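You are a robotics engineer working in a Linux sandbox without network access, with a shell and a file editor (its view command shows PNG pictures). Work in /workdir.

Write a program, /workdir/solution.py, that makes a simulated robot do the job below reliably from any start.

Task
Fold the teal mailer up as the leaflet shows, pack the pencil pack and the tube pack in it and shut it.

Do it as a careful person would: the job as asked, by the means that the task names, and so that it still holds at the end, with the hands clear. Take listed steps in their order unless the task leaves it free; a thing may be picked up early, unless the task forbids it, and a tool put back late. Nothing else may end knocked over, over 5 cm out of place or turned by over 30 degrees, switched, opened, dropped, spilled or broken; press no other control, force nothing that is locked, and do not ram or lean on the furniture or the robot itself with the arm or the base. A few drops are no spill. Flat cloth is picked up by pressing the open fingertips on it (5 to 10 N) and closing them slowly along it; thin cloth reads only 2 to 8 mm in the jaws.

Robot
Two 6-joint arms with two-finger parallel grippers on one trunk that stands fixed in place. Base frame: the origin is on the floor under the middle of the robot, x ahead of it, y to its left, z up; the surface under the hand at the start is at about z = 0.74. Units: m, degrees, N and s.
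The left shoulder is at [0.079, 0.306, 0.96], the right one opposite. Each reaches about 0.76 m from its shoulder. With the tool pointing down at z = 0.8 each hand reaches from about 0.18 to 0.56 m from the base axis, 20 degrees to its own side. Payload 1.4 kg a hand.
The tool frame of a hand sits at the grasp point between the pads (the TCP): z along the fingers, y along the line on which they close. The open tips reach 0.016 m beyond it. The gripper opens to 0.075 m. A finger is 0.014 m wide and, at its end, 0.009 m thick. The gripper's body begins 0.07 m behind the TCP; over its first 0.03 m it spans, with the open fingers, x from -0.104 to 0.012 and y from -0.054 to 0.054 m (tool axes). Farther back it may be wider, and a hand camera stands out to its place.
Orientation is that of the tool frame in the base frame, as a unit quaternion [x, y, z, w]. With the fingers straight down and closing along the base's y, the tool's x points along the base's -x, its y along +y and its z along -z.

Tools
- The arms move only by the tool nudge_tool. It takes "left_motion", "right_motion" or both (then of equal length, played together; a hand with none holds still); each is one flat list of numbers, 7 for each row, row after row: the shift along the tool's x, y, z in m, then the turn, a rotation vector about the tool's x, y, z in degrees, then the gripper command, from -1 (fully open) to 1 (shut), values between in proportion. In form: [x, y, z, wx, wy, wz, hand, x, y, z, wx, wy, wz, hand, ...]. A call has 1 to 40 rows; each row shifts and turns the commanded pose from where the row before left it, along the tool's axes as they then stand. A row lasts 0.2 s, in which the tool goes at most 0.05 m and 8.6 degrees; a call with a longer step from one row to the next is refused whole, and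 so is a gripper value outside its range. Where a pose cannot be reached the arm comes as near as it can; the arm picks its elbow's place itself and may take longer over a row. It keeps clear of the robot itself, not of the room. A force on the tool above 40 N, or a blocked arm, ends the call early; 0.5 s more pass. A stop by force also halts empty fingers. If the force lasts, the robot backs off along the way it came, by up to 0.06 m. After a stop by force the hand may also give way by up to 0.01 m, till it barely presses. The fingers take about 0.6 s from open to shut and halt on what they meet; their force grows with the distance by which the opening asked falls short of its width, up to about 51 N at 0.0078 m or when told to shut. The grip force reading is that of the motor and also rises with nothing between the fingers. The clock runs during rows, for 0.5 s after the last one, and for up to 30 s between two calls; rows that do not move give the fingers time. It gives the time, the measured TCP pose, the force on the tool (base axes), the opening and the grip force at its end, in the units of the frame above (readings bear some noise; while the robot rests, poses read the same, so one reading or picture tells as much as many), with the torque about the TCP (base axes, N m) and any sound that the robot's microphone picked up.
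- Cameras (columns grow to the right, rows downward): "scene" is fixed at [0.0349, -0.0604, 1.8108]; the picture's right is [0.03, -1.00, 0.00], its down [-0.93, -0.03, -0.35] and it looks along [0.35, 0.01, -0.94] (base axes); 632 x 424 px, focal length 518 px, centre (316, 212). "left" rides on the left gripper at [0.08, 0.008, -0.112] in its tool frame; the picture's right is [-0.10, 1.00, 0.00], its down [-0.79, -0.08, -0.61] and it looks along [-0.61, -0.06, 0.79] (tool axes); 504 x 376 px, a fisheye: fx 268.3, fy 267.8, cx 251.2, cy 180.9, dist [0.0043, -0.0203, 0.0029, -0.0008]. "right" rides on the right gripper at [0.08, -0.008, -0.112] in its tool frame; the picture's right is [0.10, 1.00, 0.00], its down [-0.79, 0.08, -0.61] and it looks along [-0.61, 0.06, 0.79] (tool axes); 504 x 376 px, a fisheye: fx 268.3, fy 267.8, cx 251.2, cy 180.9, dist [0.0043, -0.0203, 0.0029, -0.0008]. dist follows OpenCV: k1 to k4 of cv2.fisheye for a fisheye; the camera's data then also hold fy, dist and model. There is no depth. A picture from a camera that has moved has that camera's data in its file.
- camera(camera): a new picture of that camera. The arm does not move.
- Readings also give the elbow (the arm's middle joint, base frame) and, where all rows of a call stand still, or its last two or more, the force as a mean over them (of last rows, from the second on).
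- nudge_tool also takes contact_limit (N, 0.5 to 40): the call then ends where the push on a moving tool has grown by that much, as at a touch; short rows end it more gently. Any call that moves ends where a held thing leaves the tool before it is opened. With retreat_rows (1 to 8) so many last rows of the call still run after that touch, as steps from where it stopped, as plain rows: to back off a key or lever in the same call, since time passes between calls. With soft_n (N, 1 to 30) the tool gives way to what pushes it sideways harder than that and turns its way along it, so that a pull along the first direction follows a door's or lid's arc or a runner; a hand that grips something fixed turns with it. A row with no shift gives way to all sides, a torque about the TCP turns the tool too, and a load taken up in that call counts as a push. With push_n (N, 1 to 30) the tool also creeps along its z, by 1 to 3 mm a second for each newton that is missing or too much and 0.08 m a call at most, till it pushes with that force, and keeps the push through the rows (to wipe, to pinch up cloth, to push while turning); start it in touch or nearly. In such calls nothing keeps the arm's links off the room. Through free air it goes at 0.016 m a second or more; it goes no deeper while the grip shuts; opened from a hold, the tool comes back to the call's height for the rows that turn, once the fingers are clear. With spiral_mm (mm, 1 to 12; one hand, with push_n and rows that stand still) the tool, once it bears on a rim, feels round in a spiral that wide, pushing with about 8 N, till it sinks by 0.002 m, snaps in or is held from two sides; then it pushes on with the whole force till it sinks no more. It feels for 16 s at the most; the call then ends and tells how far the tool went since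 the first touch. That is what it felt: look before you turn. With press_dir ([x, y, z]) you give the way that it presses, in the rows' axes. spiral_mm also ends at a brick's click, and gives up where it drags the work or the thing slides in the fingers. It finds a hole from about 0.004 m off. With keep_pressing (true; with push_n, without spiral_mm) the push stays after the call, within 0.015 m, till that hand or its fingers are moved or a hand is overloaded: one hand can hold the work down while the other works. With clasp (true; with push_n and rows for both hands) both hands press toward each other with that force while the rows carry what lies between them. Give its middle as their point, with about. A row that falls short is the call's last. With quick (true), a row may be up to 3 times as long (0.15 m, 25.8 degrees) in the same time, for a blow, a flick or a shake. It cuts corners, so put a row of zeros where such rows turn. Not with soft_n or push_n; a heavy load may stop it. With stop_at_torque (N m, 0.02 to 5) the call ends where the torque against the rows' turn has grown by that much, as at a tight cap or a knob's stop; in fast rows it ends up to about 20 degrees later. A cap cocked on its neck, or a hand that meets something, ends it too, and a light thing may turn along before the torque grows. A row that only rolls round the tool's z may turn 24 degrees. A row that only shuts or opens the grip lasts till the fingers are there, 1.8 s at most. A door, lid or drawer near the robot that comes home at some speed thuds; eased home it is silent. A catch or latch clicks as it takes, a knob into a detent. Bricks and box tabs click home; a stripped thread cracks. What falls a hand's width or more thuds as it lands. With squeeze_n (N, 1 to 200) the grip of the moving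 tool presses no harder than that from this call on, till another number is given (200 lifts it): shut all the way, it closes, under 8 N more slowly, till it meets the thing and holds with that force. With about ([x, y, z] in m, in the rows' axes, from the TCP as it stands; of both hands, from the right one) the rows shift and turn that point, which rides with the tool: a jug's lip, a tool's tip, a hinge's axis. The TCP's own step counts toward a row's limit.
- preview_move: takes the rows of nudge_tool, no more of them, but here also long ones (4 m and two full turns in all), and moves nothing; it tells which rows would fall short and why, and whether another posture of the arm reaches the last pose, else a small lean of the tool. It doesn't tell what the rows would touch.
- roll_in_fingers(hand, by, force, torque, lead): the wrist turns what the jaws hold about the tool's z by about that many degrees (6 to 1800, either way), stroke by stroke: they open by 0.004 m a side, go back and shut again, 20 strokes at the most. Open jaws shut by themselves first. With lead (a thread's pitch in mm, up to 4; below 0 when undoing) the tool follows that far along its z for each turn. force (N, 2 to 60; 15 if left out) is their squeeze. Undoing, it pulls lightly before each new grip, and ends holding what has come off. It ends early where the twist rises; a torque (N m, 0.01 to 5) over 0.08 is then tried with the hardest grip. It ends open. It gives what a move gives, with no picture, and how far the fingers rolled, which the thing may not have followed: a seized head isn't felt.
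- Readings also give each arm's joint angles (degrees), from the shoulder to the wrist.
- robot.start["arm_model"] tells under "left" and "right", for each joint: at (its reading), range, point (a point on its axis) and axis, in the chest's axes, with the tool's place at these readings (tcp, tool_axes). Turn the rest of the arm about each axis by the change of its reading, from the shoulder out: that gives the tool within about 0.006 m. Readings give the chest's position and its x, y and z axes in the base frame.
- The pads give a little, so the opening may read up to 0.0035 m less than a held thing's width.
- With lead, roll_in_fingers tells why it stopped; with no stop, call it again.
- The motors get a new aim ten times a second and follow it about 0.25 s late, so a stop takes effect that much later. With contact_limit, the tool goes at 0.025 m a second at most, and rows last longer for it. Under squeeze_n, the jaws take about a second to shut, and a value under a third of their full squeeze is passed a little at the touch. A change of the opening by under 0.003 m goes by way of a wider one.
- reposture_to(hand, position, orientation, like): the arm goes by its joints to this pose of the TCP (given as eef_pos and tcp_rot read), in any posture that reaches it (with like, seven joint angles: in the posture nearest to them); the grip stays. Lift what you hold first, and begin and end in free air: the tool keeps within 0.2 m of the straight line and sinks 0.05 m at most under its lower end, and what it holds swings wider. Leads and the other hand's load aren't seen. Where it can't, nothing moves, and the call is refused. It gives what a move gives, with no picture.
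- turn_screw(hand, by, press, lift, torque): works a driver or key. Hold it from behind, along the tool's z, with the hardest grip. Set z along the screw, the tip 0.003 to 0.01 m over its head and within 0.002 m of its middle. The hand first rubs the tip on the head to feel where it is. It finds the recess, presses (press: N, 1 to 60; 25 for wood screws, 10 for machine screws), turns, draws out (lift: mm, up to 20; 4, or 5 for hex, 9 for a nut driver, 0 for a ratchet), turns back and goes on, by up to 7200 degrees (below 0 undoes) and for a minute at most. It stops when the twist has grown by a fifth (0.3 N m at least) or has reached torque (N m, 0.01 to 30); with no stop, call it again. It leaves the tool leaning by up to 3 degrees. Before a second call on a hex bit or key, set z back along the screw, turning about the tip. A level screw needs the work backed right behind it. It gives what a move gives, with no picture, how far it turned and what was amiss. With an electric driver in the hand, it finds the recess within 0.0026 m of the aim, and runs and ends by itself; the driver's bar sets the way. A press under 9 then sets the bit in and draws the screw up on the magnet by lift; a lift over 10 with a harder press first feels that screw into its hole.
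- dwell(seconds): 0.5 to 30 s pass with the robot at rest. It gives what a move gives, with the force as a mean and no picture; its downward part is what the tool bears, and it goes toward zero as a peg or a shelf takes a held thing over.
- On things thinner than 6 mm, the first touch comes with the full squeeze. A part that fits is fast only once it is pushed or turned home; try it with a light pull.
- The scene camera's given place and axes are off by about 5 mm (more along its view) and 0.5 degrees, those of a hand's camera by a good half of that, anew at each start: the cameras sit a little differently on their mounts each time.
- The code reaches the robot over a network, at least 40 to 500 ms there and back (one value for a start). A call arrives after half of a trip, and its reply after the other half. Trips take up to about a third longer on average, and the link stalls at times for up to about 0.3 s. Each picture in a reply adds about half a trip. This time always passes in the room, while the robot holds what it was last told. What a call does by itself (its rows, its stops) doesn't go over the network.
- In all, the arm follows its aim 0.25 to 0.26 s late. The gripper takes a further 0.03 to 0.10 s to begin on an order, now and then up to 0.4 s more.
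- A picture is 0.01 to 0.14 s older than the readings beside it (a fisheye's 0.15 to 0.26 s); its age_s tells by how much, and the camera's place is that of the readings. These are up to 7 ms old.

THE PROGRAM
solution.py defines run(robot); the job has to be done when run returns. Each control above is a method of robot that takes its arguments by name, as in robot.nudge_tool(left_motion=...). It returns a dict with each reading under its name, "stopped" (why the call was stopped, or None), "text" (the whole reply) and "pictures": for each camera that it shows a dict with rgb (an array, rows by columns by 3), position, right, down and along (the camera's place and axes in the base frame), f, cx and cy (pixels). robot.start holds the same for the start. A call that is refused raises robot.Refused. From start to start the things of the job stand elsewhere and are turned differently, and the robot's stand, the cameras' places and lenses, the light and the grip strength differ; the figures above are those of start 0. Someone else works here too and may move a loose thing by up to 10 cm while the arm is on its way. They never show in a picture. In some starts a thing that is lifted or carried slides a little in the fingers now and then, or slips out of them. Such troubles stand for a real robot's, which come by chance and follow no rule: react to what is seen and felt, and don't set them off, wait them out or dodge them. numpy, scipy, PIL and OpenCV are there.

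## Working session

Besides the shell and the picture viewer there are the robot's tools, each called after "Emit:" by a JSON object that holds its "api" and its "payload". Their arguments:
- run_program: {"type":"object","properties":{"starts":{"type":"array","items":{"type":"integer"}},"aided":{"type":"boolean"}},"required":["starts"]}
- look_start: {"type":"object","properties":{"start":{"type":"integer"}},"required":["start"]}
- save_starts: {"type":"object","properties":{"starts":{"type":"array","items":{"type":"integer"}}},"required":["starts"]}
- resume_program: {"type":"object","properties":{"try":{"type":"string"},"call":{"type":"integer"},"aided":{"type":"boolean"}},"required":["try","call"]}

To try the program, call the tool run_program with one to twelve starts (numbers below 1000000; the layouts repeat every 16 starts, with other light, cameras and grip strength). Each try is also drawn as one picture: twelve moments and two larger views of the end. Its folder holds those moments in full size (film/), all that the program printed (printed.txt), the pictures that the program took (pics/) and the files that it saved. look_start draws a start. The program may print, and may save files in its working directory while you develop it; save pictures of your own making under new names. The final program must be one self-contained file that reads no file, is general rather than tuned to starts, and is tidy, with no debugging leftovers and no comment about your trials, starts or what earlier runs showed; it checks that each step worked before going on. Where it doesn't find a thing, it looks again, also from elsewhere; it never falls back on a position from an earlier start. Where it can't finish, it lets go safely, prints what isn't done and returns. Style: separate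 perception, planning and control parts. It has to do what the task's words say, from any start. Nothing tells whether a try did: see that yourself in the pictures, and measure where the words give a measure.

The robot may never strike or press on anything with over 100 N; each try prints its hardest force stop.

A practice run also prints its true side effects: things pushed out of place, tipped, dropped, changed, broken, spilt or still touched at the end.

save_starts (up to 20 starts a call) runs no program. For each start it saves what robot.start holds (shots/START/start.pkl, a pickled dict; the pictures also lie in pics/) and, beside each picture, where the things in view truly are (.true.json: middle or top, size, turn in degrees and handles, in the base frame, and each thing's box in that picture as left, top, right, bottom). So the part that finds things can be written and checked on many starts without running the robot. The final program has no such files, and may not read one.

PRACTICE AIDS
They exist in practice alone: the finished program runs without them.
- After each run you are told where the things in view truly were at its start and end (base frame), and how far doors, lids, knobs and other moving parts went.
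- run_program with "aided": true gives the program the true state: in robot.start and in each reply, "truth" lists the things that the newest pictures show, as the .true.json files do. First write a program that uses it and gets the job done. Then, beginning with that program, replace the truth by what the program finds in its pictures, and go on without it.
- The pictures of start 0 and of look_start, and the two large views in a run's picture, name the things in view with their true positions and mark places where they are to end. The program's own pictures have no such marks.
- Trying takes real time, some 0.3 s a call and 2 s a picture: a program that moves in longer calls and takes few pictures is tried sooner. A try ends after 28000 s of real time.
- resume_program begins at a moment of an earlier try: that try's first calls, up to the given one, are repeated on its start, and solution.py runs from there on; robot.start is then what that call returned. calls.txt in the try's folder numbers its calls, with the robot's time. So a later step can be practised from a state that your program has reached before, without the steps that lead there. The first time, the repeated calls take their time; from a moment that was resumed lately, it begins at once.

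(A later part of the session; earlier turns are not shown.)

```bash
cd /workdir && sed -n 1,330p src/d_skills.py
```

```text
from c_control import *


class Flaps:
    """Pinching up, clamping and bending the flaps of the blank, and carrying it by them."""

    def __init__(self, rig):
        self.rig = rig

    def pinch(self, handle, enough):
        """Tip a flap up, stroke after stroke, till it rests at this angle or more.

        A stroke is lighter after one that was stopped, and firmer after one that did nothing."""
        rig, firmness, before, closed = self.rig, 0.65, -90, True
        for _ in range(8):
            M = rig.approach(handle.hand, lambda M: [handle.pinching(M, handle.root, w) for w in (60, 22)],
                             squeeze_n=200)
            angle = rig.belief.angle(handle.name)
            if angle >= enough:
                return
            if not closed:
                firmness *= 0.8
            elif angle < before + 3:
                firmness = min(firmness * 1.3, 0.9)
            before, closed = angle, self.tip_up(handle, M, firmness)
        raise Setback(f"the {handle.name} flap does not come up")

    def tip_up(self, handle, M, firmness):
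        """One finger holds the flap's root down while the other tips its edge up, as long as the edge stays on it.

        The jaws close on the edge under the given share of the press; tells whether they could."""
        rig, hand, arm, press = self.rig, handle.hand, self.rig.arms[handle.hand], handle.PRESS
        angle, closed = rig.belief.angle(handle.name), False
        rig.move(hand, handle.pinching(M, handle.root, 10), shift=0.004)
        x = handle.root - 0.7 * (handle.where(M, arm.pose, handle.HEEL)[0] - handle.root)
        rig.move(hand, handle.pinching(M, x, 3, press=1), shift=0.002)
        x = handle.where(M, arm.pose, handle.HEEL)[0]
        rig.move(hand, handle.pinching(M, x, 1, press=firmness * press))
        flex = handle.where(M, arm.pose, handle.HEEL) - (x, 1)

        def on_heel(*keys):
            heel = -(arm.width / 2 + FINGER) / MM
            x, w = handle.where(M, arm.pose, heel) - flex
            return [handle.pinching(M, x, w + up, lift, share * press, heel, opening)
                    for lift, share, opening, up in keys]

        rig.expect(20, {handle.name: angle + 12})
        with contextlib.suppress(Setback):
            rig.move(hand, handle.pinching(M, x, 1, 0, firmness * press, handle.HEEL + 2.5, handle.length - 4), hold=7,
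                     squeeze_n=7.5)
            closed = True
            rig.move(hand, handle.pinching(M, x, 1, 0, 0.85 * press, handle.HEEL + 2.5, handle.length - 4))
            rig.move(hand, on_heel((0.2, 1, handle.length - 14, 0)), degrees=0.9 if angle < 8 else 3, squeeze_n=11)
            tipping = [(t, 1.05 - 0.2 * t, handle.length - 14, 0) for t in np.arange(2, 7) / 6]
            rig.move(hand, on_heel(*tipping), degrees=2.6)
        for _ in range(2):
            lift, share = (handle.tipped(M, arm.pose), 0) if arm.astray else (1, 0.4)
            ways = on_heel((lift, share, 75, 0), (lift, 0, 75, 2), (0.85 * lift, 0, 75, 24), (0.1 * lift, 0, 75, 69))
            with contextlib.suppress(Setback):
                rig.move(hand, ways[0], hold=2, squeeze_n=200)
                break
        rig.move(hand, ways[1:], shift=0.02)
        rig.belief.disturb(4 * MM, 2)
        return closed

    def clamp(self, handle, standing, depth=DEPTH):
        """Close the jaws on a lifted flap; gives the angle at which they hold it."""
        rig, hand = self.rig, handle.hand

        def entry(M):
            return handle.entry(M, max(rig.belief.angle(handle.name), 20), depth, standing)

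        ways = entry(rig.approach(hand, lambda M: entry(M)["near"], squeeze_n=200))
        need(rig.belief.angle(handle.name) > (30 if standing else 15),
             f"the {handle.name} flap lies too low to be clamped")
        rig.expect(20, {handle.name: 45})
        rig.move(hand, ways["astride"], shift=0.012 if standing else 0.008)
        rig.move(hand, ways["close"], 0.006, 4, 1)
        self.check_clamp(handle)
        return 88 if standing else 62

    def check_clamp(self, handle):
        need(0.7 * MM < self.rig.arms[handle.hand].width < 5.5 * MM, f"the {handle.name} flap is not in the jaws")

    def bend(self, handle, M, start, end, depth=DEPTH):
        angles = np.linspace(start, end, int(abs(end - start) / 8) + 2)[1:]
        self.rig.move(handle.hand, [handle.held(M, a, depth, press=1 + 3 * (a > 125)) for a in angles], degrees=7)

    def carry(self, handle, path, angle, depth=DEPTH):
        self.rig.belief.expect_place(path[len(path) // 2], 0.06, 25)
        self.rig.move(handle.hand, [handle.held(M, angle, depth, up=2) for M in path], 0.03, 7)
        self.check_clamp(handle)
        self.rig.belief.expect_place(path[-1], 7 * MM, 3.5)

    def release(self, handle, M, angle, rest, depth=DEPTH):
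        """Ease the flap back toward its rest as far as the arm can follow, and let it go."""
        rig, hand = self.rig, handle.hand
        eased = next((a for a in np.arange(max(rest + 8, 45), angle, 5)
                      if least_comfort(hand, [handle.held(M, a, d) for d in (depth, -30)]) > 8), angle)
        self.bend(handle, M, angle, eased, depth)
        rig.move(hand, handle.held(M, eased, depth, 30), hold=2)
        *exits, nearest = (handle.held(M, eased, d, 30) for d in (-30, -15, -5))
        rig.move(hand, next((way for way in exits if comfort(hand, way) > 3), nearest), shift=0.02)
        rig.expect(8, {handle.name: rest})
        rig.belief.disturb((eased - rest) * 0.3 * MM, 2)

    def hop(self, hop):
        """Carry the mailer as planned, unless the pinch has pushed the hold out of reach."""
        rig, handle = self.rig, hop.handle
        if hop.pinch:
            self.pinch(hop.pinch, handle.STANDING if hop.standing else handle.LOW)
            if hop.pinch.hand != handle.hand:
                rig.retire(hop.pinch.hand)
        before = rig.belief.angle(handle.name)
        if hop.pinch and least_comfort(handle.hand, listed(handle.entry(rig.M, before, DEPTH, hop.standing))) < 0:
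            return
        angle = self.clamp(handle, hop.standing)
        M, shape = rig.M, apply(inverse(rig.M), rig.belief.points())
        if hop.angle != angle:
            self.bend(handle, M, angle, hop.angle)
        path = slide(M, hop.path[-1], shape, rig.room)
        self.carry(handle, path, hop.angle)
        self.release(handle, path[-1], hop.angle, max(before, rest_angle(hop.angle)))

    def crease_front(self, stations):
        """Bend the front wall far over, so that it stays up, and bring the blank to the next station."""
        rig, side = self.rig, stations.side
        handle, depth = Handle("front", HAND_AT[side], -side, -30 * side), 15
        angle = self.clamp(handle, True, depth)
        M = rig.M
        rig.expect(20, {"front": 70})
        self.bend(handle, M, angle, 154, depth)
        self.bend(handle, M, 154, 88, depth)
        path = slide(M, stations.back, apply(inverse(M), rig.belief.points()), rig.room)
        self.carry(handle, path, 88, depth)
        self.release(handle, path[-1], 88, 78, depth)
        rig.expect(5, {name: min(rig.belief.angle(name), 12) for name in ("front ear+", "front ear-")})

    def crease_back(self, side):
        """With the floor held down, pull the back wall up by the tuck and push it far over by the lid."""
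        rig, hand, holder = self.rig, HAND_AT[side], HAND_AT[-side]
        flat = rig.belief.angle("back") < 12
        if flat and rig.belief.angle("tuck") < Handle.LOW:
            margin, handle = Porter(rig.belief, rig.room).pinch("tuck", rig.M)
            need(margin > 2, "the tuck flap is out of reach")
            rig.retire(OTHER[handle.hand])
            self.pinch(handle, Handle.LOW)
        rig.retire(hand)
        M = rig.approach(holder, lambda M: [floor_hold(M, side, up) for up in (90, 40)])
        rig.move(holder, floor_hold(M, side, 2, 1), shift=0.008)
        rig.move(holder, floor_hold(M, side, 0, 9 if flat else 17))
        rig.expect(8, {"front": min(rig.belief.angle("front"), 70)})
        handle = Handle("back", hand, side, 0, -10)

        def plan(M):
            return back_wall_ways(M, handle, *(rig.belief.angle(name) for name in ("back", "lid", "tuck")))

        if flat:
            self.clamp(Handle("tuck", hand, side, 0, -10), False)
            rig.move(holder, floor_hold(M, side, 0, 17))
            ways = plan(rig.M)
            rig.expect(25, {"back": 45, "lid": -15, "tuck": 20})
            rig.move(hand, ways["pull"] + ways["lower"])
            self.check_clamp(handle)
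            rig.move(hand, ways["open"], hold=2)
        else:
            ways = plan(rig.approach(hand, lambda M: plan(M)["near"], squeeze_n=200))
            rig.expect(25, {"back": 60, "lid": -20, "tuck": 15})
        rig.move(hand, ways["slide"], shift=0.015)
        rig.move(hand, ways["clamp"], hold=3)
        self.check_clamp(handle)
        rig.expect(20, {"back ear+": -25, "back ear-": -25})
        rig.move(hand, ways["fold"], shift=0.015)
        leave = [floor_hold(M, side, up, 0, out) for up, out in ((0, 0), (47, 22), (72, 42), (110, 115))]
        rig.move(holder, leave, shift=0.02)
        for way in ways["crease"]:
            rig.move(hand, way, hold=1)
        rig.move(hand, ways["stand"], shift=0.015)
        rig.move(hand, ways["free"], hold=2)
        rig.move(hand, ways["leave"], shift=0.02)
        rig.expect(6, {"back": 86, "lid": -42, "tuck": 11})
        rig.expect(12, {"back ear+": -40, "back ear-": -40})
        rig.belief.disturb(4 * MM, 2)


class Sides:
    """Turning the ears in and rolling the side walls over them."""

    def __init__(self, rig):
        self.rig, self.clicks = rig, {}

    def hold_front(self, side, u, w, lean, outward=0):
        rig, hand = self.rig, HAND_AT[side]

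        def astride(M, w):
            return front_hold(M, side, u, w, lean, outward, 35, rig.belief.angle("front"))

        M = rig.approach(hand, lambda M: [astride(M, 85)], squeeze_n=200)
        rig.move(hand, [astride(M, 45), front_hold(M, side, u, w, lean, outward, 35)], shift=0.015)
        rig.move(hand, front_hold(M, side, u, w, lean, outward), hold=3)
        need(0.7 * MM < rig.arms[hand].width < 5.5 * MM, "the front wall is not in the jaws")
        rig.expect(3, {"front": 89 - outward})

    def hold_wall(self, side):
        rig, hand = self.rig, HAND_AT[side]
        M = rig.approach(hand, lambda M: [wall_hold(M, side, 30, 65)], squeeze_n=200)
        rig.move(hand, wall_hold(M, side, 30, -6), shift=0.015)
        rig.move(hand, wall_hold(M, side, 7.5, -6), hold=3)
        need(6 * MM < rig.arms[hand].width < 13 * MM, "the side wall is not in the jaws")

    def pin(self, side, station, press):
        """Slide the held mailer to a station and press it on the table there."""
        rig, hand = self.rig, HAND_AT[side]
        T = station @ inverse(rig.M) @ rig.arms[hand].way.T
        rig.move(hand, [Way(T), Way(T, force=-press * UP)], 0.012, 4)
        rig.belief.expect_place(station, 6 * MM, 3)

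    def turn_ears(self, side):
        """Sweep both ears in, and again each one that does not stay there."""
        rig, hand = self.rig, HAND_AT[side]
        ears = {wall: wall + " ear" + TAG[side] for wall in ("back", "front")}
        for stroke in range(8):
            enough = 80 if stroke < 5 else 74
            wall = next((wall for wall, ear in ears.items() if rig.belief.angle(ear) < enough), None)
            if wall is None:
                return
            ways = ear_ways(rig.approach(hand, lambda M: ear_ways(M, side, wall)["above"]), side, wall)
            rig.expect(6, {name: rig.belief.angle(name) for name in ("back", "lid", *ears.values())})
            rig.expect(35, {ears[wall]: 65})
            for part, shift in (("behind", 0.015), ("hook", 0.012), ("sweep", 0.010), ("leave", 0.015)):
                rig.move(hand, ways[part], shift)
            rig.look(hand)
        raise Setback("the ears do not stay turned in")

    def stand_back_wall(self, side):
        """Take the back ear and set its wall square."""
        rig, hand = self.rig, HAND_AT[side]
        M = rig.approach(hand, lambda M: [ear_grip(M, side, rig.belief.angle("back"), 34, 45)])
        wall = rig.belief.angle("back")
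        rig.move(hand, [ear_grip(M, side, wall, 34), ear_grip(M, side, wall, 0)], shift=0.012, hold=2)
        rig.move(hand, ear_grip(M, side, 93, 0, press=3), degrees=3)
        rig.move(hand, [ear_grip(M, side, 90, 0), ear_grip(M, side, 90, 30)], hold=2)
        rig.move(hand, ear_grip(M, side, 90, 30, 45), shift=0.02)
        rig.expect(3, {"back": 87})

    def roll_wall(self, side, last):
        """The holder tips the box so that a fingertip gets under the side flap, which is then rolled over the ears."""
        rig, hand, holder = self.rig, HAND_AT[side], HAND_AT[-side]
        M = rig.approach(hand, lambda M: [side_tip(M, side, 240, 60)])
        hold, before = inverse(M) @ rig.arms[holder].way.T, rig.arms[holder].pose[:3, 3]
        curl, creep = rig.belief.angle("inner" + TAG[side]), 3 * last
        rig.move(hand, side_tip(M, side, 228 + creep, 15), shift=0.015)
        rig.move(holder, [Way(M @ hold), Way(tilted(M, side, 9) @ hold)], degrees=3)
        rig.move(hand, [side_tip(M, side, 199 + creep, 16), side_tip(M, side, 195 + creep, 27)], shift=0.012)
        rig.move(holder, [Way(M @ hold), Way(M @ hold, force=-10 * UP)], degrees=3)
        M = shifted(M, (rig.arms[holder].pose[:3, 3] - before) * [1, 1, 0])
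        rig.expect(30, side_creases(side, 45, 30, 30))
        for part in ("lift", "stand"):
            rig.move(hand, side_ways(M, side, part, curl), 0.012, 4)
            if rig.arms[hand].lag > 0.015:
                rig.let_go(hand, rig.arms[hand].width)
                raise Setback("the side flap catches on the finger")
        rig.expect(30, side_creases(side, 45, 45, 45))
        rig.move(hand, side_ways(M, side, "over", curl), 0.008, 4)
        self.double_up(M, side, last)

    def roll_again(self, side, last):
        """One finger pushes a side wall that has sprung open upright, and the other comes down on its inner half."""
        rig, hand = self.rig, HAND_AT[side]
        M = rig.approach(hand, lambda M: [backed(sprung_ways(M, side)[0], 0.06)], squeeze_n=200)
        rig.move(hand, sprung_ways(M, side), 0.008, 4)
        self.double_up(M, side, last)

    def double_up(self, M, side, last):
        """Shut the jaws on a side flap that stands between them, so that its inner half comes down inside."""
        rig, hand, holder = self.rig, HAND_AT[side], HAND_AT[-side]
        (leaning, upright), self.clicks[side] = side_ways(M, side, "squeeze"), rig.clicks
        rig.expect(20, side_creases(side, *SPRUNG))
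        if last:
            rig.let_go(holder)
            rig.retire(holder)
        rig.move(hand, side_ways(M, side, "down"), 0.012, 4)
        rig.move(hand, Way(leaning.T, 0), 0.012, 4, 5, squeeze_n=22)
        rig.move(hand, Way(upright.T, 0, -3 * UP), degrees=3, hold=3, squeeze_n=8)
        need(6 * MM < rig.arms[hand].width < 13 * MM, "the side wall is not doubled up in the jaws")
        rig.expect(2, {wall + " ear" + TAG[side]: 90 for wall in ("front", "back")})
        self.seat(M, side)

    def seat(self, M, side):
        """With the jaws lightly shut on a doubled-up side wall, stroke its inner half down till its tab clicks."""
        rig, hand, arm = self.rig, HAND_AT[side], self.rig.arms[HAND_AT[side]]
        for attempt in range(5):
            if attempt or arm.grip > 16:
                rig.move(hand, [wall_hold(M, side, 8.2, 3), wall_hold(M, side, 14, 3)], shift=0.004, hold=1,
                         squeeze_n=200)
                rig.move(hand, wall_hold(M, side, 0, 3), hold=5, squeeze_n=7)
            rig.move(hand, wall_hold(M, side, 8.2), hold=3, squeeze_n=200)
            with contextlib.suppress(Slip):
                rig.move(hand, wall_hold(M, side, 8.2, -10, 14), shift=0.003, hold=1)
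            if self.home(side) and (arm.grip < 22 or attempt > 1):
                break
        rig.expect(3, side_creases(side, *SHUT))
        rig.belief.disturb(4 * MM, 3)
        rig.let_go(hand, 0.03 if self.home(side) else 0.07)

    def home(self, side):
        """Whether a side wall's tab has clicked since that wall was last rolled."""
        return self.rig.clicks > self.clicks.get(side, np.inf)

    def stands(self, side):
        """Look whether a rolled side wall has stayed shut or has sprung open."""
        rig, hand = self.rig, HAND_AT[side]
        rig.move(hand, rig.route(hand, ridge_way(rig.M, side, 115)))
        rig.choose(hand, side_creases(side, *SHUT), side_creases(side, *SPRUNG))
        return rig.belief.angle("outer" + TAG[side]) > 75

    def press_ridge(self, side):
        """Press on a side wall till its tab clicks into the floor."""
        rig, hand = self.rig, HAND_AT[side]
        rig.move(hand, ridge_way(rig.M, side, 66), shift=0.015)
        for press in (6, 13, 19):
            rig.move(hand, ridge_way(rig.M, side, 62, press))
            if self.home(side):
                break
        rig.move(hand, [ridge_way(rig.M, side, 64), ridge_way(rig.M, side, 115)], shift=0.015)


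class Packs:
    """Looking at the packs from close by, picking them up and setting them down."""
```

```bash
cd /workdir && cat src/e_job.py; cat dev/show.sh; cat dev/mk.sh
```

```text
from d_skills import *
# ======================================================================================
# The job
# ======================================================================================


class Job:
    """The steps in their order. Each one looks at how things stand, so it can be begun again after a setback."""

    ATTEMPTS = 8

    def __init__(self, robot):
        self.rig = rig = Rig(robot)
        self.flaps, self.sides, self.packs, self.lid = Flaps(rig), Sides(rig), Packs(rig), Lid(rig)
        self.stations, self.done = None, 0

    def steps(self):
        return [("find the things", self.find_things),
                ("stand the front wall", self.front_wall),
                ("stand the back wall", self.back_wall),
                ("fold the first side wall", lambda: self.side_wall(-self.stations.side)),
                ("fold the second side wall", lambda: self.side_wall(self.stations.side)),
                *((f"put the {pack.name} in", lambda pack=pack: self.put_in(pack)) for pack in PACKS),
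                ("shut the lid", self.shut)]

    def run(self):
        steps_ = self.steps()
        while self.done < len(steps_) and self.attempt(*steps_[self.done]):
            self.done += 1
        self.withdraw()
        if self.done < len(steps_):
            print("Not done: " + "; ".join(name for name, _ in steps_[self.done:]))

    def attempt(self, name, step):
        for attempt in range(self.ATTEMPTS):
            try:
                if attempt:
                    self.withdraw()
                    self.rig.belief.disturb(0.02, 8)
                    self.survey()
                step()
                return True
            except Exception as setback:
                print(f"Setback while trying to {name}: {setback}")
        return False

    def withdraw(self):
        """Let go of everything and bring both hands to their perches, as far as they can get there."""
        rig = self.rig
        for hand, arm in rig.arms.items():
            arm.way = Way(arm.pose, arm.way.opening)
            opening = min(arm.width + (0.05 if 6 * MM < arm.width < 30 * MM else 0.024), OPEN)
            for _ in range(2 * (arm.pose[2, 3] < TABLE + 0.21)):
                with contextlib.suppress(Setback):
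                    rig.let_go(hand, opening, 0.07, 0.02)
                    break
        for hand in HANDS * 2:
            with contextlib.suppress(Setback):
                rig.retire(hand)

    def survey(self):
        """Look at the mailer with the hands out of the way."""
        for spot in PERCHES:
            self.rig.retire(spot=spot)
            if any([self.rig.look(hand) for hand in HANDS]):
                return
        raise Setback("the mailer is not to be seen")

    def find_things(self):
        rig, belief = self.rig, self.rig.belief
        for spot in PERCHES:
            rig.retire(spot=spot)
            views = [rig.view(camera) for camera in ("scene", *HANDS)]
            found = sorted(((*locate_mailer(rig.sighting(view)), view) for view in views),
                           key=lambda option: -option[1])
            if found[0][1] > 0.35:
                break
        belief.expect_place(found[0][0], 0.02, 5)
        rig.room.chart([rig.sighting(found[0][2])])
        views = [view for _, _, view in found if rig.learn(view)]
        need(views, "the mailer is not to be seen")
        rig.room.leaflet = np.zeros((0, 2))
        rig.room.chart([rig.sighting(view) for view in views])
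        for pack in PACKS:
            self.find(pack, views)

    def find(self, pack, views=()):
        """Where a pack lies: it is looked for where it was last, then from one perch after another."""
        rig, room = self.rig, self.rig.room
        if pack not in room.packs and pack in room.hints:
            self.packs.inspect(pack, room.hints.pop(pack))
        for spot in PERCHES:
            if pack in room.packs:
                break
            if not views:
                rig.retire(spot=spot)
                views = [rig.view(camera) for camera in ("scene", *HANDS)]
            P, quality = max((find_pack(rig.sighting(view), pack) for view in views), key=lambda option: option[1])
            if quality > pack.clear:
                room.packs[pack] = P
            elif quality > pack.faint:
                self.packs.inspect(pack, P)
            views = ()
        if pack not in room.packs:
            room.empty.pop(pack, None)
            raise Setback(f"the {pack.name} is not to be seen")
        return room.packs[pack]

    def park(self, pack, area):
        rig = self.rig

        def plan(P):
            places = parking_places(pack, P, area, rig.room)
            points = np.vstack([rig.belief.points(), rig.room.points(pack)])
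            return plan_transfer(pack, P, places, points, 0.07) or plan_transfer(pack, P, places, points, 0.07, True)

        self.packs.set_aside(pack, self.find(pack), plan)

    def clear_the_way(self, hop):
        """Set aside the packs that the mailer would run into."""
        area = working_area(self.rig.M, hop.path, self.stations, self.rig.room)
        for pack in PACKS:
            if distance_to(area, pack, self.find(pack)) < 0.02:
                self.park(pack, area)

    def lies_at(self, station, shift, degrees):
        distance, angle = apart(self.rig.M, getattr(self.stations, station))
        return distance < shift and angle < degrees

    def bring(self, station, shift=0.035, degrees=9):
        """Carry the mailer to a station, with its front wall up far enough to be taken from above."""
        rig = self.rig
        for _ in range(6):
            if self.stations and rig.belief.angle("front") >= Handle.STANDING and self.lies_at(station, shift, degrees):
                return
            choices = [self.stations] if self.stations else [Stations(rig.room, side) for side in (1, -1)]
            goals = [getattr(stations, station) for stations in choices]
            hop, goal = Porter(rig.belief, rig.room).plan(rig.M, goals)
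            self.stations = next(stations for stations, option in zip(choices, goals) if option is goal)
            if station == "front":
                self.clear_the_way(hop)
            rig.retire(OTHER[(hop.pinch or hop.handle).hand])
            self.flaps.hop(hop)
        raise Setback("the mailer does not get to its working place")

    def front_wall(self):
        if self.rig.belief.angle("front") < 64:
            self.bring("front")
            self.rig.retire(HAND_AT[-self.stations.side])
            self.flaps.crease_front(self.stations)
            need(self.rig.look(HAND_AT[-self.stations.side]) or self.rig.look("scene"), "the mailer is not to be seen")
        need(self.rig.belief.angle("front") >= 64, "the front wall does not stay up")

    def back_wall(self):
        if self.rig.belief.angle("back") < 74:
            self.bring("back")
            self.flaps.crease_back(self.stations.side)
            self.survey()
        need(self.rig.belief.angle("back") >= 74, "the back wall does not stay up")

    def side_wall(self, side):
        """Turn the ears in, roll the side flap over them, and press and stroke it till it clicks home."""
        rig, sides, last = self.rig, self.sides, self.sides.home(-side)
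        if rig.belief.angle("outer" + TAG[side]) < 75:
            self.roll_side(side, last)
        for attempt in range(4):
            need(sides.stands(side), "the side wall has sprung open")
            if sides.home(side):
                break
            if attempt % 2:
                sides.hold_wall(side)
                sides.seat(rig.M, side)
            else:
                sides.press_ridge(side)
        need(sides.home(side), "the side wall does not click home")
        if rig.arms[HAND_AT[-side]].holding:
            rig.let_go(HAND_AT[-side])

    def roll_side(self, side, last):
        rig, sides = self.rig, self.sides
        self.bring("sides", 0.06, 15)
        rig.retire(HAND_AT[side])
        if last:
            sides.hold_wall(-side)
        else:
            sides.hold_front(-side, 58, 9, 25, outward=3.5 if side in sides.clicks else 2)
        sides.pin(-side, self.stations.sides, 10)
        outer, top, inner = (rig.belief.angle(name + TAG[side]) for name in ("outer", "top", "inner"))
        if outer > 25 and top + inner > 85:
            return sides.roll_again(side, last)
        if outer < 25:
            sides.turn_ears(side)
        if not last:
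            sides.stand_back_wall(side)
        sides.roll_wall(side, last)

    def put_in(self, pack):
        """Bring a pack to its berth, and again if it lies in the way of the lid's flaps."""
        rig, room = self.rig, self.rig.room
        for attempt in range(5):
            if pack not in room.packed and in_mailer(inverse(rig.M) @ self.find(pack)):
                room.packed[pack] = inverse(rig.M) @ room.packs.pop(pack)
            inside = pack in room.packed
            if inside and (berthed(pack, room.packed[pack]) or attempt > 1):
                return
            P, opening = (rig.M @ room.packed[pack], pack.size[1] + 0.016) if inside else (room.packs[pack], 0.07)

            def plan(P):
                points = np.vstack([rig.belief.points(), room.leaflet_points()])
                return plan_transfer(pack, P, [rig.M @ pose(pack.berth)], points, opening)

            if plan(P):
                room.packed.pop(pack, None)
                self.packs.stow(pack, P, plan, opening)
            elif inside:
                return
            elif not self.lies_at("sides", 0.05, 12):
                self.bring("sides")
            else:
                self.park(pack, rig.belief.points()[:, :2])
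        need(pack in room.packed, f"the {pack.name} cannot be brought into the mailer")

    def turn_wings(self):
        """Turn in the wings that are not yet; the left hand is left holding the lid upright."""
        rig, lid = self.rig, self.lid
        if least_comfort("left", [front_hold(rig.M, -1, 38, w, 20) for w in (22, 85)]) < 3:
            self.bring("lid")
        rig.retire("right")
        if rig.belief.angle(LEFT_WING.name) < 70 or rig.belief.angle("lid") < 0:
            self.sides.hold_front(-1, 38, 22, 20)
            self.sides.pin(-1, self.stations.lid, 8)
            lid.stand()
            rig.let_go("left")
            lid.turn_wing(LEFT_WING)
            rig.let_go("right", 0.024, 0.11)
        else:
            lid.turn_wing(LEFT_WING)
            self.sides.pin(-1, self.stations.lid, 2.5)
        if rig.belief.angle(RIGHT_WING.name) < 80:
            lid.turn_wing(RIGHT_WING)
            lid.leave_wing(RIGHT_WING)

    def shut(self):
        rig, lid = self.rig, self.lid
        if rig.belief.angle("lid") < 65:
            self.turn_wings()
            lid.lower()
        for _ in range(5):
            if not lid.is_shut():
                need(rig.belief.angle("lid") >= 65, "the lid has sprung open")
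                rig.go("right", lid_top(rig.M, -32, 115))
                lid.press_down(rig.M)
            elif lid.squared:
                return
            else:
                lid.square()
        raise Setback("the lid does not stay shut")


def run(robot):
    Job(robot).run()
#!/bin/bash
# show.sh RUN FROM TO
cut -c1-230 /workdir/runs/$1/log.txt | sed -n "/^ *${2:-1} /,/^ *${3:-9999} /p" | sed 's/ r\[-\?[01] -\?[01] -\?[01]\]//g; s/ e\[-\?[012] -\?[012] -\?[012]\]//g; s/ F\[-\?[012] -\?[012] -\?[012]\]//g; s/<[a-z_]* t/ t/; s/ g0\b//g; s/ loc\[-\?[012] -\?[012] -\?[012]\]//'
#!/bin/bash
# usage: mk.sh "until=2, setbacks=0"
cd /workdir; python dev/build.py
cat > solution.py <<E2
import sys; sys.path.insert(0,'/workdir/dev')
import harness
def run(robot): harness.run(robot, $1)
E2
cd dev; python -c "import harness"
```

```bash
cd /workdir && bash dev/show.sh 089_start107 84 102; echo ------; bash dev/show.sh 089_start108 96 112
```

```text
84 approach:7 t210/476 [389 -34 -180]  |R[38 183 21] e[3 -0 -1] w74.5 
   85 LOOK right approach:8<pinch good n117 s0.91 a0.98 dM[3 -0 -0]   3.3s
86 retire:6 t216/487 [389 -34 -180]  |R[85 359 232] w74.5 
87 approach:7 t221/491 [389 -34 -180]  |L[19 -20 44] w0.0 g39 
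   88 LOOK left approach:8<crease_back good n131 s0.93 a0.96 dM[6 -2 -0] front 80/76  2.7s
89 crease_back:11 t225/505 [389 -34 -180] front=71 |L[20 -23 3] e[-0 -3 -2] w0.0 g39 
90 crease_back:12 t226/506 [389 -34 -180] front=64 |L[21 -30 -3] e[1 -10 -6] r[-3 0 0] F[0 -1 10] w0.0 g39 
91 approach:7 t230/511 [389 -34 -180]  |L[21 -30 -3] e[1 -10 -6] r[-2 0 0] F[-0 -0 11] w0.0 g39 |R[3 274 22] e[3 -1 -0] w35.9 
   92 LOOK right approach:8<clamp good n93 s0.75 a0.95 dM[6 -0 0] front 68/64  2.3s
93 clamp:11 t234/523 [389 -34 -180]  |L[21 -31 -3] e[1 -10 -6] r[-2 0 0] F[1 -1 11] w0.0 g39 |R[-0 244 14] w35.9 
94 clamp:12 t236/525 [390 -35 -180] front=60 tuck=50 |L[17 -24 3] e[-3 -3 -0] w0.0 |R[-1 229 26] e[-1 5 -4] r[-11 -0 -0] w1.5 g51 {'stopped': 'stopped in row 4 (left hand): the force o
SETBACK clamp:12<crease_back stopped in row 4 (left hand): the force on the tool passed its limit at 40 N (the readings are from after the stop); the commanded pose is now the measured one
95 let_go:6 t238/529 [390 -35 -180]  |L[22 -50 84] e[4 -1 -4] w24.0 
96 let_go:6 t241/531 [390 -35 -180] tuck=42 |R[11 274 99] w25.8 
97 retire:6 t244/534 [390 -35 -180]  |L[85 -419 244] e[4 4 7] r[-2 -0 0] w74.9 
98 _anchor:6 t245/535 [390 -35 -180]  
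99 retire:6 t247/537 [390 -35 -180]  |R[86 357 234] w75.2 
100 _anchor:6 t248/538 [390 -35 -180]  
101 retire:6 t250/540 [390 -35 -180]  |L[84 -304 239] e[2 -2 3] w74.9 |R[84 238 233] w75.2 
   102 LOOK left survey:4 good n100 s0.93 a0.95 dM[4 1 -0] tuck 46/42  2.8s
------
   96 LOOK right approach:8<pinch good n120 s0.91 a0.98 dM[3 2 -1]   2.8s
97 retire:6 t251/523 [390 -27 180]  |R[84 361 235] w74.7 
98 approach:7 t256/527 [390 -27 180]  |L[20 -18 45] w0.0 g43 
   99 LOOK left approach:8<crease_back good n110 s0.92 a0.97 dM[3 4 -0]   2.2s
100 crease_back:11 t260/538 [390 -27 -180] front=72 |L[20 -22 7] F[0 -1 5] w0.0 g43 
101 crease_back:12 t261/539 [391 -31 -180] front=62 |L[21 -29 1] e[1 -9 -2] r[-2 -0 0] F[-1 -2 11] w0.0 g43 
102 approach:7 t265/543 [391 -31 -180]  |L[21 -29 1] e[1 -9 -2] r[-2 -0 0] F[-0 -2 12] w0.0 g42 |R[4 270 25] e[4 -1 -1] w35.6 
   103 LOOK right approach:8<clamp good n71 s0.74 a0.97 dM[4 2 0]   2.2s
104 clamp:11 t269/555 [391 -31 -180]  |L[21 -30 1] e[1 -8 -2] r[-2 -0 0] F[0 -3 13] w0.0 g42 |R[1 239 17] w35.6 
105 clamp:12 t270/557 [391 -31 -180] front=59 tuck=51 |L[19 -25 6] e[-1 -4 3] w0.0 |R[2 227 26] e[2 2 -4] r[-10 -0 0] w1.9 g58 {'stopped': 'stopped in row 5 (left hand): the force on
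SETBACK clamp:12<crease_back stopped in row 5 (left hand): the force on the tool passed its limit at 40 N (the readings are from after the stop); the commanded pose is now the measured one
106 let_go:6 t273/561 [391 -32 -180]  |L[20 -50 90] w23.7 
107 let_go:6 t276/564 [391 -32 -180] tuck=48 |R[13 272 101] w25.4 
108 retire:6 t279/566 [391 -32 -180]  |L[91 -423 240] e[4 -0 6] w74.9 
109 _anchor:6 t280/567 [391 -32 -180]  
110 retire:6 t282/568 [391 -32 -180]  |R[86 358 234] w74.9 
111 _anchor:6 t283/569 [391 -32 -180]  
112 retire:6 t285/571 [391 -32 -180]  |L[88 -305 236] w74.9 |R[88 236 236] e[1 -1 3] w74.9 
```

```bash
cd /workdir && sed -n 330,600p src/d_skills.py
```

```text
    LOW, OVER_WALL = 0.03, 0.076

    def __init__(self, rig):
        self.rig = rig

    def spot(self, pack, hand, expected, radius=0.16):
        """A pack's pose from a hand's camera, if it is near the expected one; in the mailer it may lie higher."""
        rig = self.rig
        sighting, best, quality = rig.sighting(rig.view(hand)), None, pack.faint
        heights = (0.002, 0.02, 0.04) if in_mailer(inverse(rig.M) @ expected, 0.05) else (0.002,)
        for base in sorted(TABLE + np.array(heights), key=lambda base: abs(base - expected[2, 3])):
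            P, found = find_pack(sighting, pack, base, expected[:3, 3], radius)
            if found > quality:
                best, quality = P @ pose(R=turn(UP, 180 * (apart(P, expected)[1] > 90))), found + 0.03
            if quality > pack.clear:
                break
        return best

    def inspect(self, pack, P):
        """Look from above whether a pack lies about here, and note what is seen."""
        rig = self.rig
        hand = "left" if P[1, 3] > 0 else "right"
        rig.retire(OTHER[hand])
        rig.go(hand, lookout(hand, np.clip(P[:3, 3], (0.28, -0.46, 0), (min(rig.room.foot - 0.07, 0.6), 0.46, 1))),
               squeeze_n=200)
        seen = self.spot(pack, hand, P)
        if seen is None:
            rig.room.empty.setdefault(pack, []).append(P[:3, 3])
        else:
            rig.room.packs[pack] = seen

    def take(self, pack, P, plan, opening):
        """Grip a pack lying at P as planned; the plan is made again if a close look finds it elsewhere."""
        rig, room = self.rig, self.rig.room
        for _ in range(4):
            transfer = plan(P)
            need(transfer, f"the {pack.name} cannot be gripped where it lies")
            hand, arm = transfer.hand, rig.arms[transfer.hand]
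            rig.retire(OTHER[hand])
            rig.go(hand, Way(drawn_in(hand, P @ transfer.pick, 0.075), OPEN), squeeze_n=200)
            expected, P = P, self.spot(pack, hand, P)
            room.packs.pop(pack, None)
            room.hints[pack] = expected if P is None else P
            need(P is not None, f"the {pack.name} is no longer there")
            distance, degrees = apart(P, expected)
            if distance < 0.025 and degrees < 10 and comfort(hand, Way(P @ transfer.pick)) > 0:
                break
        else:
            raise Setback(f"the {pack.name} does not keep still")
        pick = P @ transfer.pick
        rig.move(hand, [Way(shifted(pick, UP * up), opening) for up in (0.035, 0.008)], shift=0.012)
        if P[2, 3] < TABLE + 0.01:
            rig.move(hand, Way(shifted(pick, -UP * 0.006), force=-3 * UP), shift=0.002)
            pick = shifted(pick, UP * np.clip(arm.pose[2, 3] - pick[2, 3] + 0.006, -0.008, 0.004))
        rig.move(hand, [Way(pick), Way(pick), Way(pick, 0)], hold=6, squeeze_n=30)
        if abs(arm.width - pack.size[2]) < 5 * MM:
            self.topple(hand)
        elif not self.holds(pack, hand):
            room.empty.setdefault(pack, []).append(P[:3, 3])
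            room.hints[pack] = table_pose(*P[:2, 3], yaw_of(P))
        need(self.holds(pack, hand), f"the {pack.name} is not in the jaws")
        return transfer

    def topple(self, hand):
        """Push over a pack that stands on its narrow side between the jaws, away from the mailer."""
        T = shifted(self.rig.arms[hand].way.T, UP * 0.022)
        away = T[:3, 1] * np.sign(T[:3, 1] @ (T[:3, 3] - self.rig.M[:3, 3]))
        self.rig.move(hand, [Way(T, 0.04), Way(shifted(T, away * 0.01), OPEN), Way(shifted(T, away * 0.055))],
                      shift=0.008, squeeze_n=200)

    def holds(self, pack, hand):
        return abs(self.rig.arms[hand].width - pack.size[1] + 2 * MM) < 6 * MM

    @contextlib.contextmanager
    def carrying(self, pack, transfer):
        """After a setback, set a held pack down off the mailer; it is next looked for where the hand left it."""
        rig, hand, hints = self.rig, transfer.hand, self.rig.room.hints
        origin = hints[pack] @ transfer.pick
        try:
            yield
        except Setback:
            held = rig.arms[hand].pose @ inverse(transfer.grip)
            hints[pack] = table_pose(*held[:2, 3], yaw_of(held))
            rig.room.packs.pop(pack, None)
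            if self.holds(pack, hand):
                place = hints[pack] @ transfer.grip
                if in_mailer(inverse(rig.M) @ hints[pack], 0.08):
                    place = origin
                    rig.move(hand, rig.route(hand, Way(drawn_in(hand, place, self.OVER_WALL))), shift=0.03)
                hints[pack] = self.put(pack, transfer, place)
            raise
        hints.pop(pack)

    def put(self, pack, transfer, place):
        """Set the held pack down with the hand at this pose; gives the pack's pose."""
        rig, hand, arm = self.rig, transfer.hand, self.rig.arms[transfer.hand]
        ups = (max(arm.way.T[2, 3] - place[2, 3], 0.02), 0.012)
        rig.move(hand, [Way(shifted(place, UP * up)) for up in ups], shift=0.012)
        rig.move(hand, Way(place, force=-3 * UP), shift=0.003)
        need(self.holds(pack, hand), f"the {pack.name} is no longer in the jaws")
        here, slack = arm.pose, pack.size[1] + 0.009
        leave = [Way(shifted(here, UP * 0.045)), Way(drawn_in(hand, here, 0.065)),
                 Way(drawn_in(hand, here, 0.085), OPEN)]
        rig.move(hand, [Way(here)] + [Way(here, slack) for _ in range(4)] + leave, shift=0.02, squeeze_n=200)
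        Q = here @ inverse(transfer.grip)
        return pose([*Q[:2, 3], (place @ inverse(transfer.grip))[2, 3]], turn(UP, yaw_of(Q)))

    def lift(self, transfer, height):
        """Bring the held pack's bottom to this height over the table, or at least clear of what it lay on."""
        T = self.rig.arms[transfer.hand].way.T
        lift = max(TABLE + height - (T @ inverse(transfer.grip))[2, 3], 0.012)
        self.rig.move(transfer.hand, Way(drawn_in(transfer.hand, T, lift)), shift=0.015)

    def set_aside(self, pack, P, plan):
        rig = self.rig
        transfer = self.take(pack, P, plan, 0.07)
        with self.carrying(pack, transfer):
            self.lift(transfer, self.LOW)
            rig.move(transfer.hand, rig.route(transfer.hand, Way(shifted(transfer.place, UP * self.LOW))), shift=0.03)
            rig.room.packs[pack] = self.put(pack, transfer, transfer.place)

    def ways_in(self, hand, over):
        """Low over the table to beside the mailer, and then just clear of its wall."""
        rig = self.rig
        outward = rig.M[:3, 0] * np.sign(rig.M[:3, 0] @ (rig.arms[hand].way.T[:3, 3] - rig.M[:3, 3]))
        beside = [Way(shifted(over, outward * distance + UP * (self.LOW - self.OVER_WALL)))
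                  for distance in (0.175, 0.21, 0.26, 0.32)]
        beside = [way for way in beside
                  if comfort(hand, way) > 3 and thing_gap(way.T, 0.04, rig.belief.points()) > 0.012]
        options = []
        for way in beside:
            high = Way(drawn_in(hand, beside[0].T, self.OVER_WALL - self.LOW))
            with contextlib.suppress(Setback):
                options.append(rig.route(hand, way) + [beside[0], high, Way(over)])
        return min(options or [rig.route(hand, Way(over))],
                   key=lambda ways: max(way.T[2, 3] for way in ways) + len(ways) * 0.1 * MM)

    def see_mailer(self, pack, hand, P):
        """Look at the mailer past a pack that is at P; with other cameras too, if the hand's own leaves doubt."""
        rig = self.rig
        rig.room.packs[pack] = P
        fit = rig.look(hand)
        need(fit and fit.good or rig.look(OTHER[hand]) or fit or rig.look("scene"), "the mailer is not to be seen")

    def stow(self, pack, P, plan, opening):
        """Move a pack into the mailer, which is looked at from above and followed, and see where both then lie."""
        rig = self.rig
        transfer = self.take(pack, P, plan, opening)
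        hand, arm, place = transfer.hand, rig.arms[transfer.hand], inverse(rig.M) @ transfer.place
        over = shifted(place, UP * (self.OVER_WALL - pack.berth[2]))
        with self.carrying(pack, transfer):
            if in_mailer(inverse(rig.M) @ rig.room.hints[pack], 0.06):
                self.lift(transfer, self.OVER_WALL)
            else:
                self.lift(transfer, self.LOW)
                rig.move(hand, self.ways_in(hand, rig.M @ over), shift=0.03)
            for _ in range(3):
                self.see_mailer(pack, hand, arm.pose @ inverse(transfer.grip))
                if steps(arm.way.T, rig.M @ over, 0.025, 12) == 1:
                    break
                need(least_comfort(hand, [Way(over), Way(place)], rig.M) > 0,
                     "the mailer has gone out of this grip's reach")
                rig.move(hand, rig.route(hand, Way(rig.M @ over), pack), shift=0.03)
            else:
                raise Setback("the mailer does not keep still")
            expected = self.put(pack, transfer, rig.M @ place)
        seen = self.spot(pack, hand, expected, 0.09)
        self.see_mailer(pack, hand, expected if seen is None else seen)


class Lid:
    """Standing the lid up, turning its wings and tuck flap in, and lowering it."""

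    def __init__(self, rig):
        self.rig, self.squared = rig, False

    def stand(self):
        rig = self.rig

        def ways(M):
            return raise_lid_ways(M, rig.belief.angle("back") + rig.belief.angle("lid"))

        way = ways(rig.approach("right", lambda M: [backed(ways(M)["astride"][0], 0.11)], squeeze_n=200))
        rig.expect(20, {"lid": -25})
        rig.move("right", way["astride"], shift=0.015)
        rig.move("right", way["raise"], 0.010, 5)
        rig.move("right", way["clamp"], hold=3)
        need(0.7 * MM < rig.arms["right"].width < 8 * MM, "the lid is not in the jaws")
        rig.move("right", way["hold"])
        rig.expect(3, {"back": 90, "lid": -1})
        rig.expect(6, {"tuck": 6})

    def turn_wing(self, wing):
        """Roll a wing flat against the lid, which is then held upright."""
        rig, hand = self.rig, wing.hand

        def plan(M):
            lean = rig.belief.angle("back") + rig.belief.angle("lid") - 90
            return wing.ways(M, 0 if rig.arms[OTHER[hand]].holding else lean)

        ways = plan(rig.approach(hand, lambda M: plan(M)["above"]))
        rig.expect(35, {wing.name: 60})
        rig.move(hand, ways["behind"], shift=0.02)
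        rig.move(hand, ways["turn"], shift=0.008)
        rig.move(hand, ways["roll"], shift=0.008)
        rig.move(hand, ways["clamp"], shift=0.008, hold=3)
        need(0.7 * MM < rig.arms[hand].width < 8 * MM, f"the {hand} wing and the lid are not in the jaws")
        rig.move(hand, ways["hold"], 0.01, 5)
        rig.expect(2, {wing.name: 172, "lid": 0})
        rig.belief.disturb(3 * MM, 2)

    def leave_wing(self, wing):
        self.rig.move(wing.hand, wing.ways(self.rig.M)["leave"], shift=0.012)
        self.rig.expect(10, {wing.name: 96})

    def lower(self):
        """The left hand turns the lid while the right one keeps the tuck flap bent, till that is inside the box."""
        rig = self.rig
        M = rig.M
        rig.go("right", backed(tuck_way(M, 0, -15, 4), 0, 0.035))
        rig.expect(35, {"tuck": 50})
        rig.move("right", tuck_way(M, 0, -15, 4), shift=0.02)
        rig.move("right", [tuck_way(M, 0, *key) for key in TUCK_KEYS], shift=0.008)
        rig.expect(35, {"lid": 30})
        for keys in STEER_KEYS:
            rig.move_together(dict(zip(HANDS, map(list, zip(*(steer_ways(M, *key) for key in keys))))), shift=0.02)

        def clamp(opening=0, p=LEFT_WING.clamp, force=(0, 0, 0)):
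            return LEFT_WING.on_lid(M, p, 71, opening, force)

        leave = [tuck_way(M, 71, 100, -22, 28, 0), tuck_way(M, 71, 100, -22, 22, 0, 12),
                 at(M, (0, -64, 120), aim(35, -15, 0))]
        rig.move_together({"left": clamp(force=(0, 0, 2)), "right": leave}, shift=0.012)
        rig.move("right", [lid_top(M, -30, 112), lid_top(M, -32, 93, 2)], shift=0.008)
        rig.move("left", [clamp(8), clamp(8), clamp(12, (75, 68, 0)), clamp(12, (125, 95, -4))], shift=0.01)
        rig.expect(10, {LEFT_WING.name: 100})
        rig.expect(4, {"front": 87})
        rig.belief.expect_place(M @ pose((-0.012, 0.006, 0), turn(UP, 11)), 4 * MM, 3)
        self.press_down(M)

    def press_down(self, M):
        rig = self.rig
        rig.move("right", [lid_top(M, -34, 80, 3), lid_top(M, -36, 65, 5)], shift=0.006)
        rig.move("right", lid_top(M, -36, 62, 7), shift=0.003)
        rig.move("right", [lid_top(M, -36, w) for w in (66, 80, 130)], shift=0.008)
        rig.expect(20, {"lid": 80})
        rig.expect(8, {"tuck": 88})
        rig.belief.disturb(8 * MM, 5)

    def is_shut(self):
        """Look from the side whether the lid lies on the box, stands ajar or has sprung open."""
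        rig = self.rig
        rig.retire("left")
        rig.go("right", beside_lid(rig.M), squeeze_n=200)
        guesses = ((90, 89), (76, 101), (58, 70), (36, 65), (12, 52))
        rig.choose("right", *({"lid": lid, "tuck": tuck} for lid, tuck in guesses))
        return rig.belief.angle("lid") > 83

    def square(self):
        """Press the front wall, which the tuck flap has pushed out a little, back against the box."""
        rig, M, self.squared = self.rig, self.rig.M, True
        for hand, way in square_ways(M, 20, 50).items():
            rig.go(hand, way)
        for keys, shift in ((((20,),), 0.015), (((4,), (0, 0, 5)), 0.005), (((4,), (20,), (20, 50)), 0.015)):
            ways = [square_ways(M, *key) for key in keys]
            rig.move_together({hand: [way[hand] for way in ways] for hand in HANDS}, shift)
        rig.expect(2, {"front": 90})
        rig.belief.disturb(5 * MM, 3)
```

```bash
cd /workdir && sed -n 1,175p src/b3_strokes.py
```

```text
from b2_planning import *


def perch(hand, x=0.30, y=0.39, z=0.99, roll=35, lean=0):
    """Open jaws high over the table, the camera looking ahead and inward."""
    return Way(pose([x, y * SIDE[hand], z], aim(lean, 0, 180 - roll * SIDE[hand])), OPEN)


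PERCHES = [(0.30, 0.27, 0.99, 25), (0.40, 0.16, 0.95, 0), (0.27, 0.24, 0.94, 0, 20), (0.42, 0.40, 0.95, -10),
           (0.27, 0.16, 0.97, 60)]


def aim(lean_u, lean_v, roll):
    """A hand that points down, leans toward +u and +v, and has its camera at the azimuth roll."""
    return exp_rot(np.radians([-lean_v, lean_u, 0])) @ frame(-UP, np.array([cosd(roll), sind(roll), 0]))


def lookout(hand, spot):
    """Open jaws over a spot, which the hand's camera then sees clear of the fingers."""
    home = unit((KINEMATICS[hand].shoulder - spot) * [1, 1, 0])
    attitudes = [turn(np.cross(UP, home), lean) @ aim(0, 0, roll) for lean in (0, 20, -20)
                 for roll in range(0, 360, 45)]
    return max((Way(pose(spot - 0.14 * R[:, 2], R), OPEN) for R in attitudes),
               key=lambda way: min(comfort(hand, way), 25))


def at(M, p, R, side=1, opening=0, force=(0, 0, 0), point=(0, 0, TIP)):
    """The way that puts a point of the tool at p in the frame M, mirrored in u for side -1; p and opening in mm."""
    flip, handed = np.array([side, 1, 1]), np.array([1, side, 1])
    point = np.array(point) * handed
    R = flip[:, None] * R * handed
    T = pose(np.array(p) * MM * flip - R @ point, R)
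    return Way(M @ T, opening * MM, M[:3, :3] @ (np.array(force) * flip), point)


def backed(way, back, up=0.0):
    """The way drawn back along the fingers and raised."""
    return Way(shifted(way.T, UP * up - way.T[:3, 2] * back), way.opening)


def ray(degrees):
    return np.array([cosd(degrees), sind(degrees)])


def tip_corners(R):
    """The corners of the shut fingertips from their middle, in mm."""
    return np.array([[x, y, 0] for x in (-7, 7) for y in (-8, 8)]) @ R.T


def rest_angle(peak):
    """Where a crease springs back to from this angle."""
    return max(0.6 * (peak - 14), 0.0)


class Handle:
    """A place on a flap's free edge and how a hand is turned to it. x runs outward from the crease, in mm."""

    PRESS, HEEL, LOW, STANDING = 24, -45.5, 21, 36

    def __init__(self, name, hand, sense, along, pitch=0):
        panel = PANELS[INDEX[name]]
        out = np.cross(UP, panel.axis)
        self.name, self.hand, self.sense, self.along, self.pitch = name, hand, sense, along, pitch
        self.length = ((panel.outline - panel.hinge) @ out).max() / MM
        self.frame = pose(panel.hinge + panel.axis * along * MM, np.column_stack([out, -panel.axis, UP]))
        self.root, self.lift = self.length - 77, 48 if name == "tuck" else 40

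    def way(self, M, x, w, lean, offset=0, opening=0, force=(0, 0), pitched=1.0):
        """The fingertips' middle, or a point offset outward from it, at x and w; the hand leans outward."""
        R = aim(lean, 0, -90 * self.sense) @ turn(EY, self.pitch * pitched)
        return at(M @ self.frame, (x, 0, w), R, 1, opening, (force[0], 0, force[1]),
                  (0, -self.sense * offset * MM, TIP))

    def where(self, M, T, offset):
        return apply(inverse(M @ self.frame) @ T, [0, -self.sense * offset * MM, TIP])[::2] / MM

    def tipped(self, M, T):
        """The share of a pinch's lift by which a hand has tipped."""
        x, _, w = T[:3, 2] @ (M @ self.frame)[:3, :3]
        return float(np.clip((3.5 - np.degrees(np.arctan2(-x, -w))) / (self.lift + 3.5), 0, 1))

    def held(self, M, angle, depth, opening=0, up=0, press=0):
        x, w = (self.length - depth) * ray(angle)
        return self.way(M, x, w + 1.5 + up, 90 - angle, 0, opening, (0, -press))

    def pinching(self, M, x, w, lift=0.0, press=0, heel=HEEL, opening=75):
        """The inner finger's heel on the flap's root; the hand tips inward about it by this share of the lift."""
        return self.way(M, x, w, 3.5 - lift * (self.lift + 3.5), heel, opening,
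                        (-press * min(lift, 0.2), -press), lift ** 2)

    def pinch_ways(self, M):
        """The extremes of a pinch: one finger presses beside the crease while the other lifts the edge."""
        pressing = [self.pinching(M, self.root, 0, lift, self.PRESS) for lift in (1, 0, 0.5, 0.75)]
        return [self.pinching(M, self.root, 60)] + pressing

    def entry(self, M, angle, depth, standing):
        """The ways by which the jaws close on a standing flap from above, or on a low one from beyond its edge."""
        x, w = self.length * ray(angle)
        if standing:
            w = min(self.length - depth, w - 13)
            x = (x + w * cosd(angle) / sind(angle)) / 2
            return {"near": [self.way(M, x, w + 50, 2, 0, 40)], "astride": [self.way(M, x, w, 2, 0, 40)],
                    "close": [self.way(M, x, w, 2, 0, opening) for opening in (20, 10, 0, 0, 0)]
                    + [self.held(M, 88, depth)]}
        x, w = x + 8.3 - 0.62 * depth, max(w - 6.9 - 0.79 * depth, 5)
        return {"near": [self.way(M, x + 30, w + up, 38, 26, 36) for up in (50, 10)],
                "astride": [self.way(M, x + out, w, 38, 26, 36) for out in (25, 0)],
                "close": [self.way(M, x, w + 1, 38, 12, 8)] + [self.way(M, x - 2, w + 7, 38, 8) for _ in range(3)]
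                + [self.held(M, 62, depth)]}


def back_wall_ways(M, handle, back, lid, tuck):
    """By the tuck, pull a flat back wall and the lid up taut; then, by the lid, fold the wall over and back."""
    def chain(wall, lid, lean, beyond, opening=0, pull=0):
        x, w = 58 * ray(wall) + 99.5 * ray(lid) + beyond * ray(lean)
        return handle.way(M, x, w + 1.5, 90 - lean, 0, opening, pull * ray(lid))

    def deep(wall, push, opening=0, beyond=-24):
        lid = max(44 + (wall - 42) * 0.22, wall - 86)
        return chain(wall, lid, lid, beyond, opening, -push)

    wall, slope = (42, 44) if back < 12 else (back, back + lid)
    gape = 40 if back < 12 and tuck < 40 else 60
    fold = ((55, 0), (70, 0), (85, 0), (100, 0), (115, 2), (130, 4), (142, 5), (150, 8), (158, 12))
    return {"pull": [chain(t, t, max(57, t), 33, pull=4) for t in (5, 15, 30, 45, 60, 70, 80)],
            "lower": [chain(t, t, max(48, t), 33, pull=2) for t in (65, 52, 42)], "open": [chain(42, 44, 46, 33, gape)],
            "near": [chain(wall, slope, max(slope + tuck / 2, 36), 80, gape)],
            "slide": [chain(wall, slope, max(slope, 36), -24, gape)],
            "clamp": [chain(wall, slope, max(slope, 36), -24)],
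            "fold": [deep(*key) for key in fold if key[0] > wall],
            "crease": [deep(*key) for key in ((165, 17), (171, 22), (175, 27))],
            "stand": [deep(*key) for key in ((168, 15), (158, 8), (145, 4), (130, 0), (115, 0), (100, 0), (92, 0))],
            "free": [deep(92, 0, 70)], "leave": [deep(92, 0, 70, 70)]}


def floor_hold(M, side, up=0, press=0, out=0):
    return at(M, (20, -20 - out, 3 + up), aim(0, -28, 0), side, 0, (0, 0, -press), (0, FINGER, TIP))


def front_hold(M, side, u, w, lean, outward=0, opening=0, wall=90):
    """Jaws astride the front wall, which stands at the angle wall; shut, they lean it outward by some degrees."""
    return at(M, (u, -51.5 - 50 * cosd(wall), w), aim(lean, -outward, 0), side, opening)


# Fingertip u, v, w; the hand's leans and roll; the ear's angle where it is being pushed.
EAR_KEYS = {
    "back": [(160, 104, 60, 55, 0, -86, None), (140, 104, 27, 60, 4, -84, None), (103, 102, 24, 61, 4, -82, None),
             (105, 72, 24, 60, 2, -86, -20), (116, 49, 23, 55, 0, -90, 20), (109, 30, 21, 50, -14, -100, 60),
             (89, 19, 18, 44, -24, -114, 100), (68, 24, 16, 38, -24, -134, 135), (54, 35, 14, 26, -23, -153, 164)],
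    "front": [(126, -85, 70, 35, -16, -134, None), (117, -78, 20, 35, -14, -134, None),
              (119, -50, 20, 35, -14, -136, 20), (109, -29, 20, 35, -12, -144, 60),
              (89, -19, 20, 33, -5, -152, 100), (69, -23, 19, 35, 3, -154, 135), (58, -32, 19, 35, 10, -154, 162)]}


def ear_ways(M, side, wall):
    """A shut fingertip gets behind an ear, sweeps it in well past square, and leaves."""
    keys, sense = EAR_KEYS[wall], 1 if wall == "back" else -1

    def way(key, push=True):
        force, a = np.zeros(3), key[6]
        if push and a is not None:
            along, across = np.array([cosd(a), -sense * sind(a), 0]), np.array([sind(a), sense * cosd(a), 0])
            force = (0.4 * max(a, 0) + 12) / 27 * (0.45 * along - across)
        return at(M, key[:3], aim(*key[3:6]), side, 0, force)

    behind = sum(key[6] is None for key in keys)
    leave = [keys[-2], keys[-3], (112, sense * 24, 24, *keys[-4][3:]), (125, sense * 10, 76, *keys[-4][3:])]
    return {"above": [way(keys[0])], "behind": [way(key) for key in keys[1:behind]],
            "hook": [way(key) for key in keys[behind:-4]], "sweep": [way(key) for key in keys[-4:]],
            "leave": [way(key, False) for key in leave]}


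def ear_grip(M, side, wall, opening, up=0, press=0):
    """Jaws astride the back ear, with the back wall at this angle."""
    R = turn(EX, wall - 90)
```

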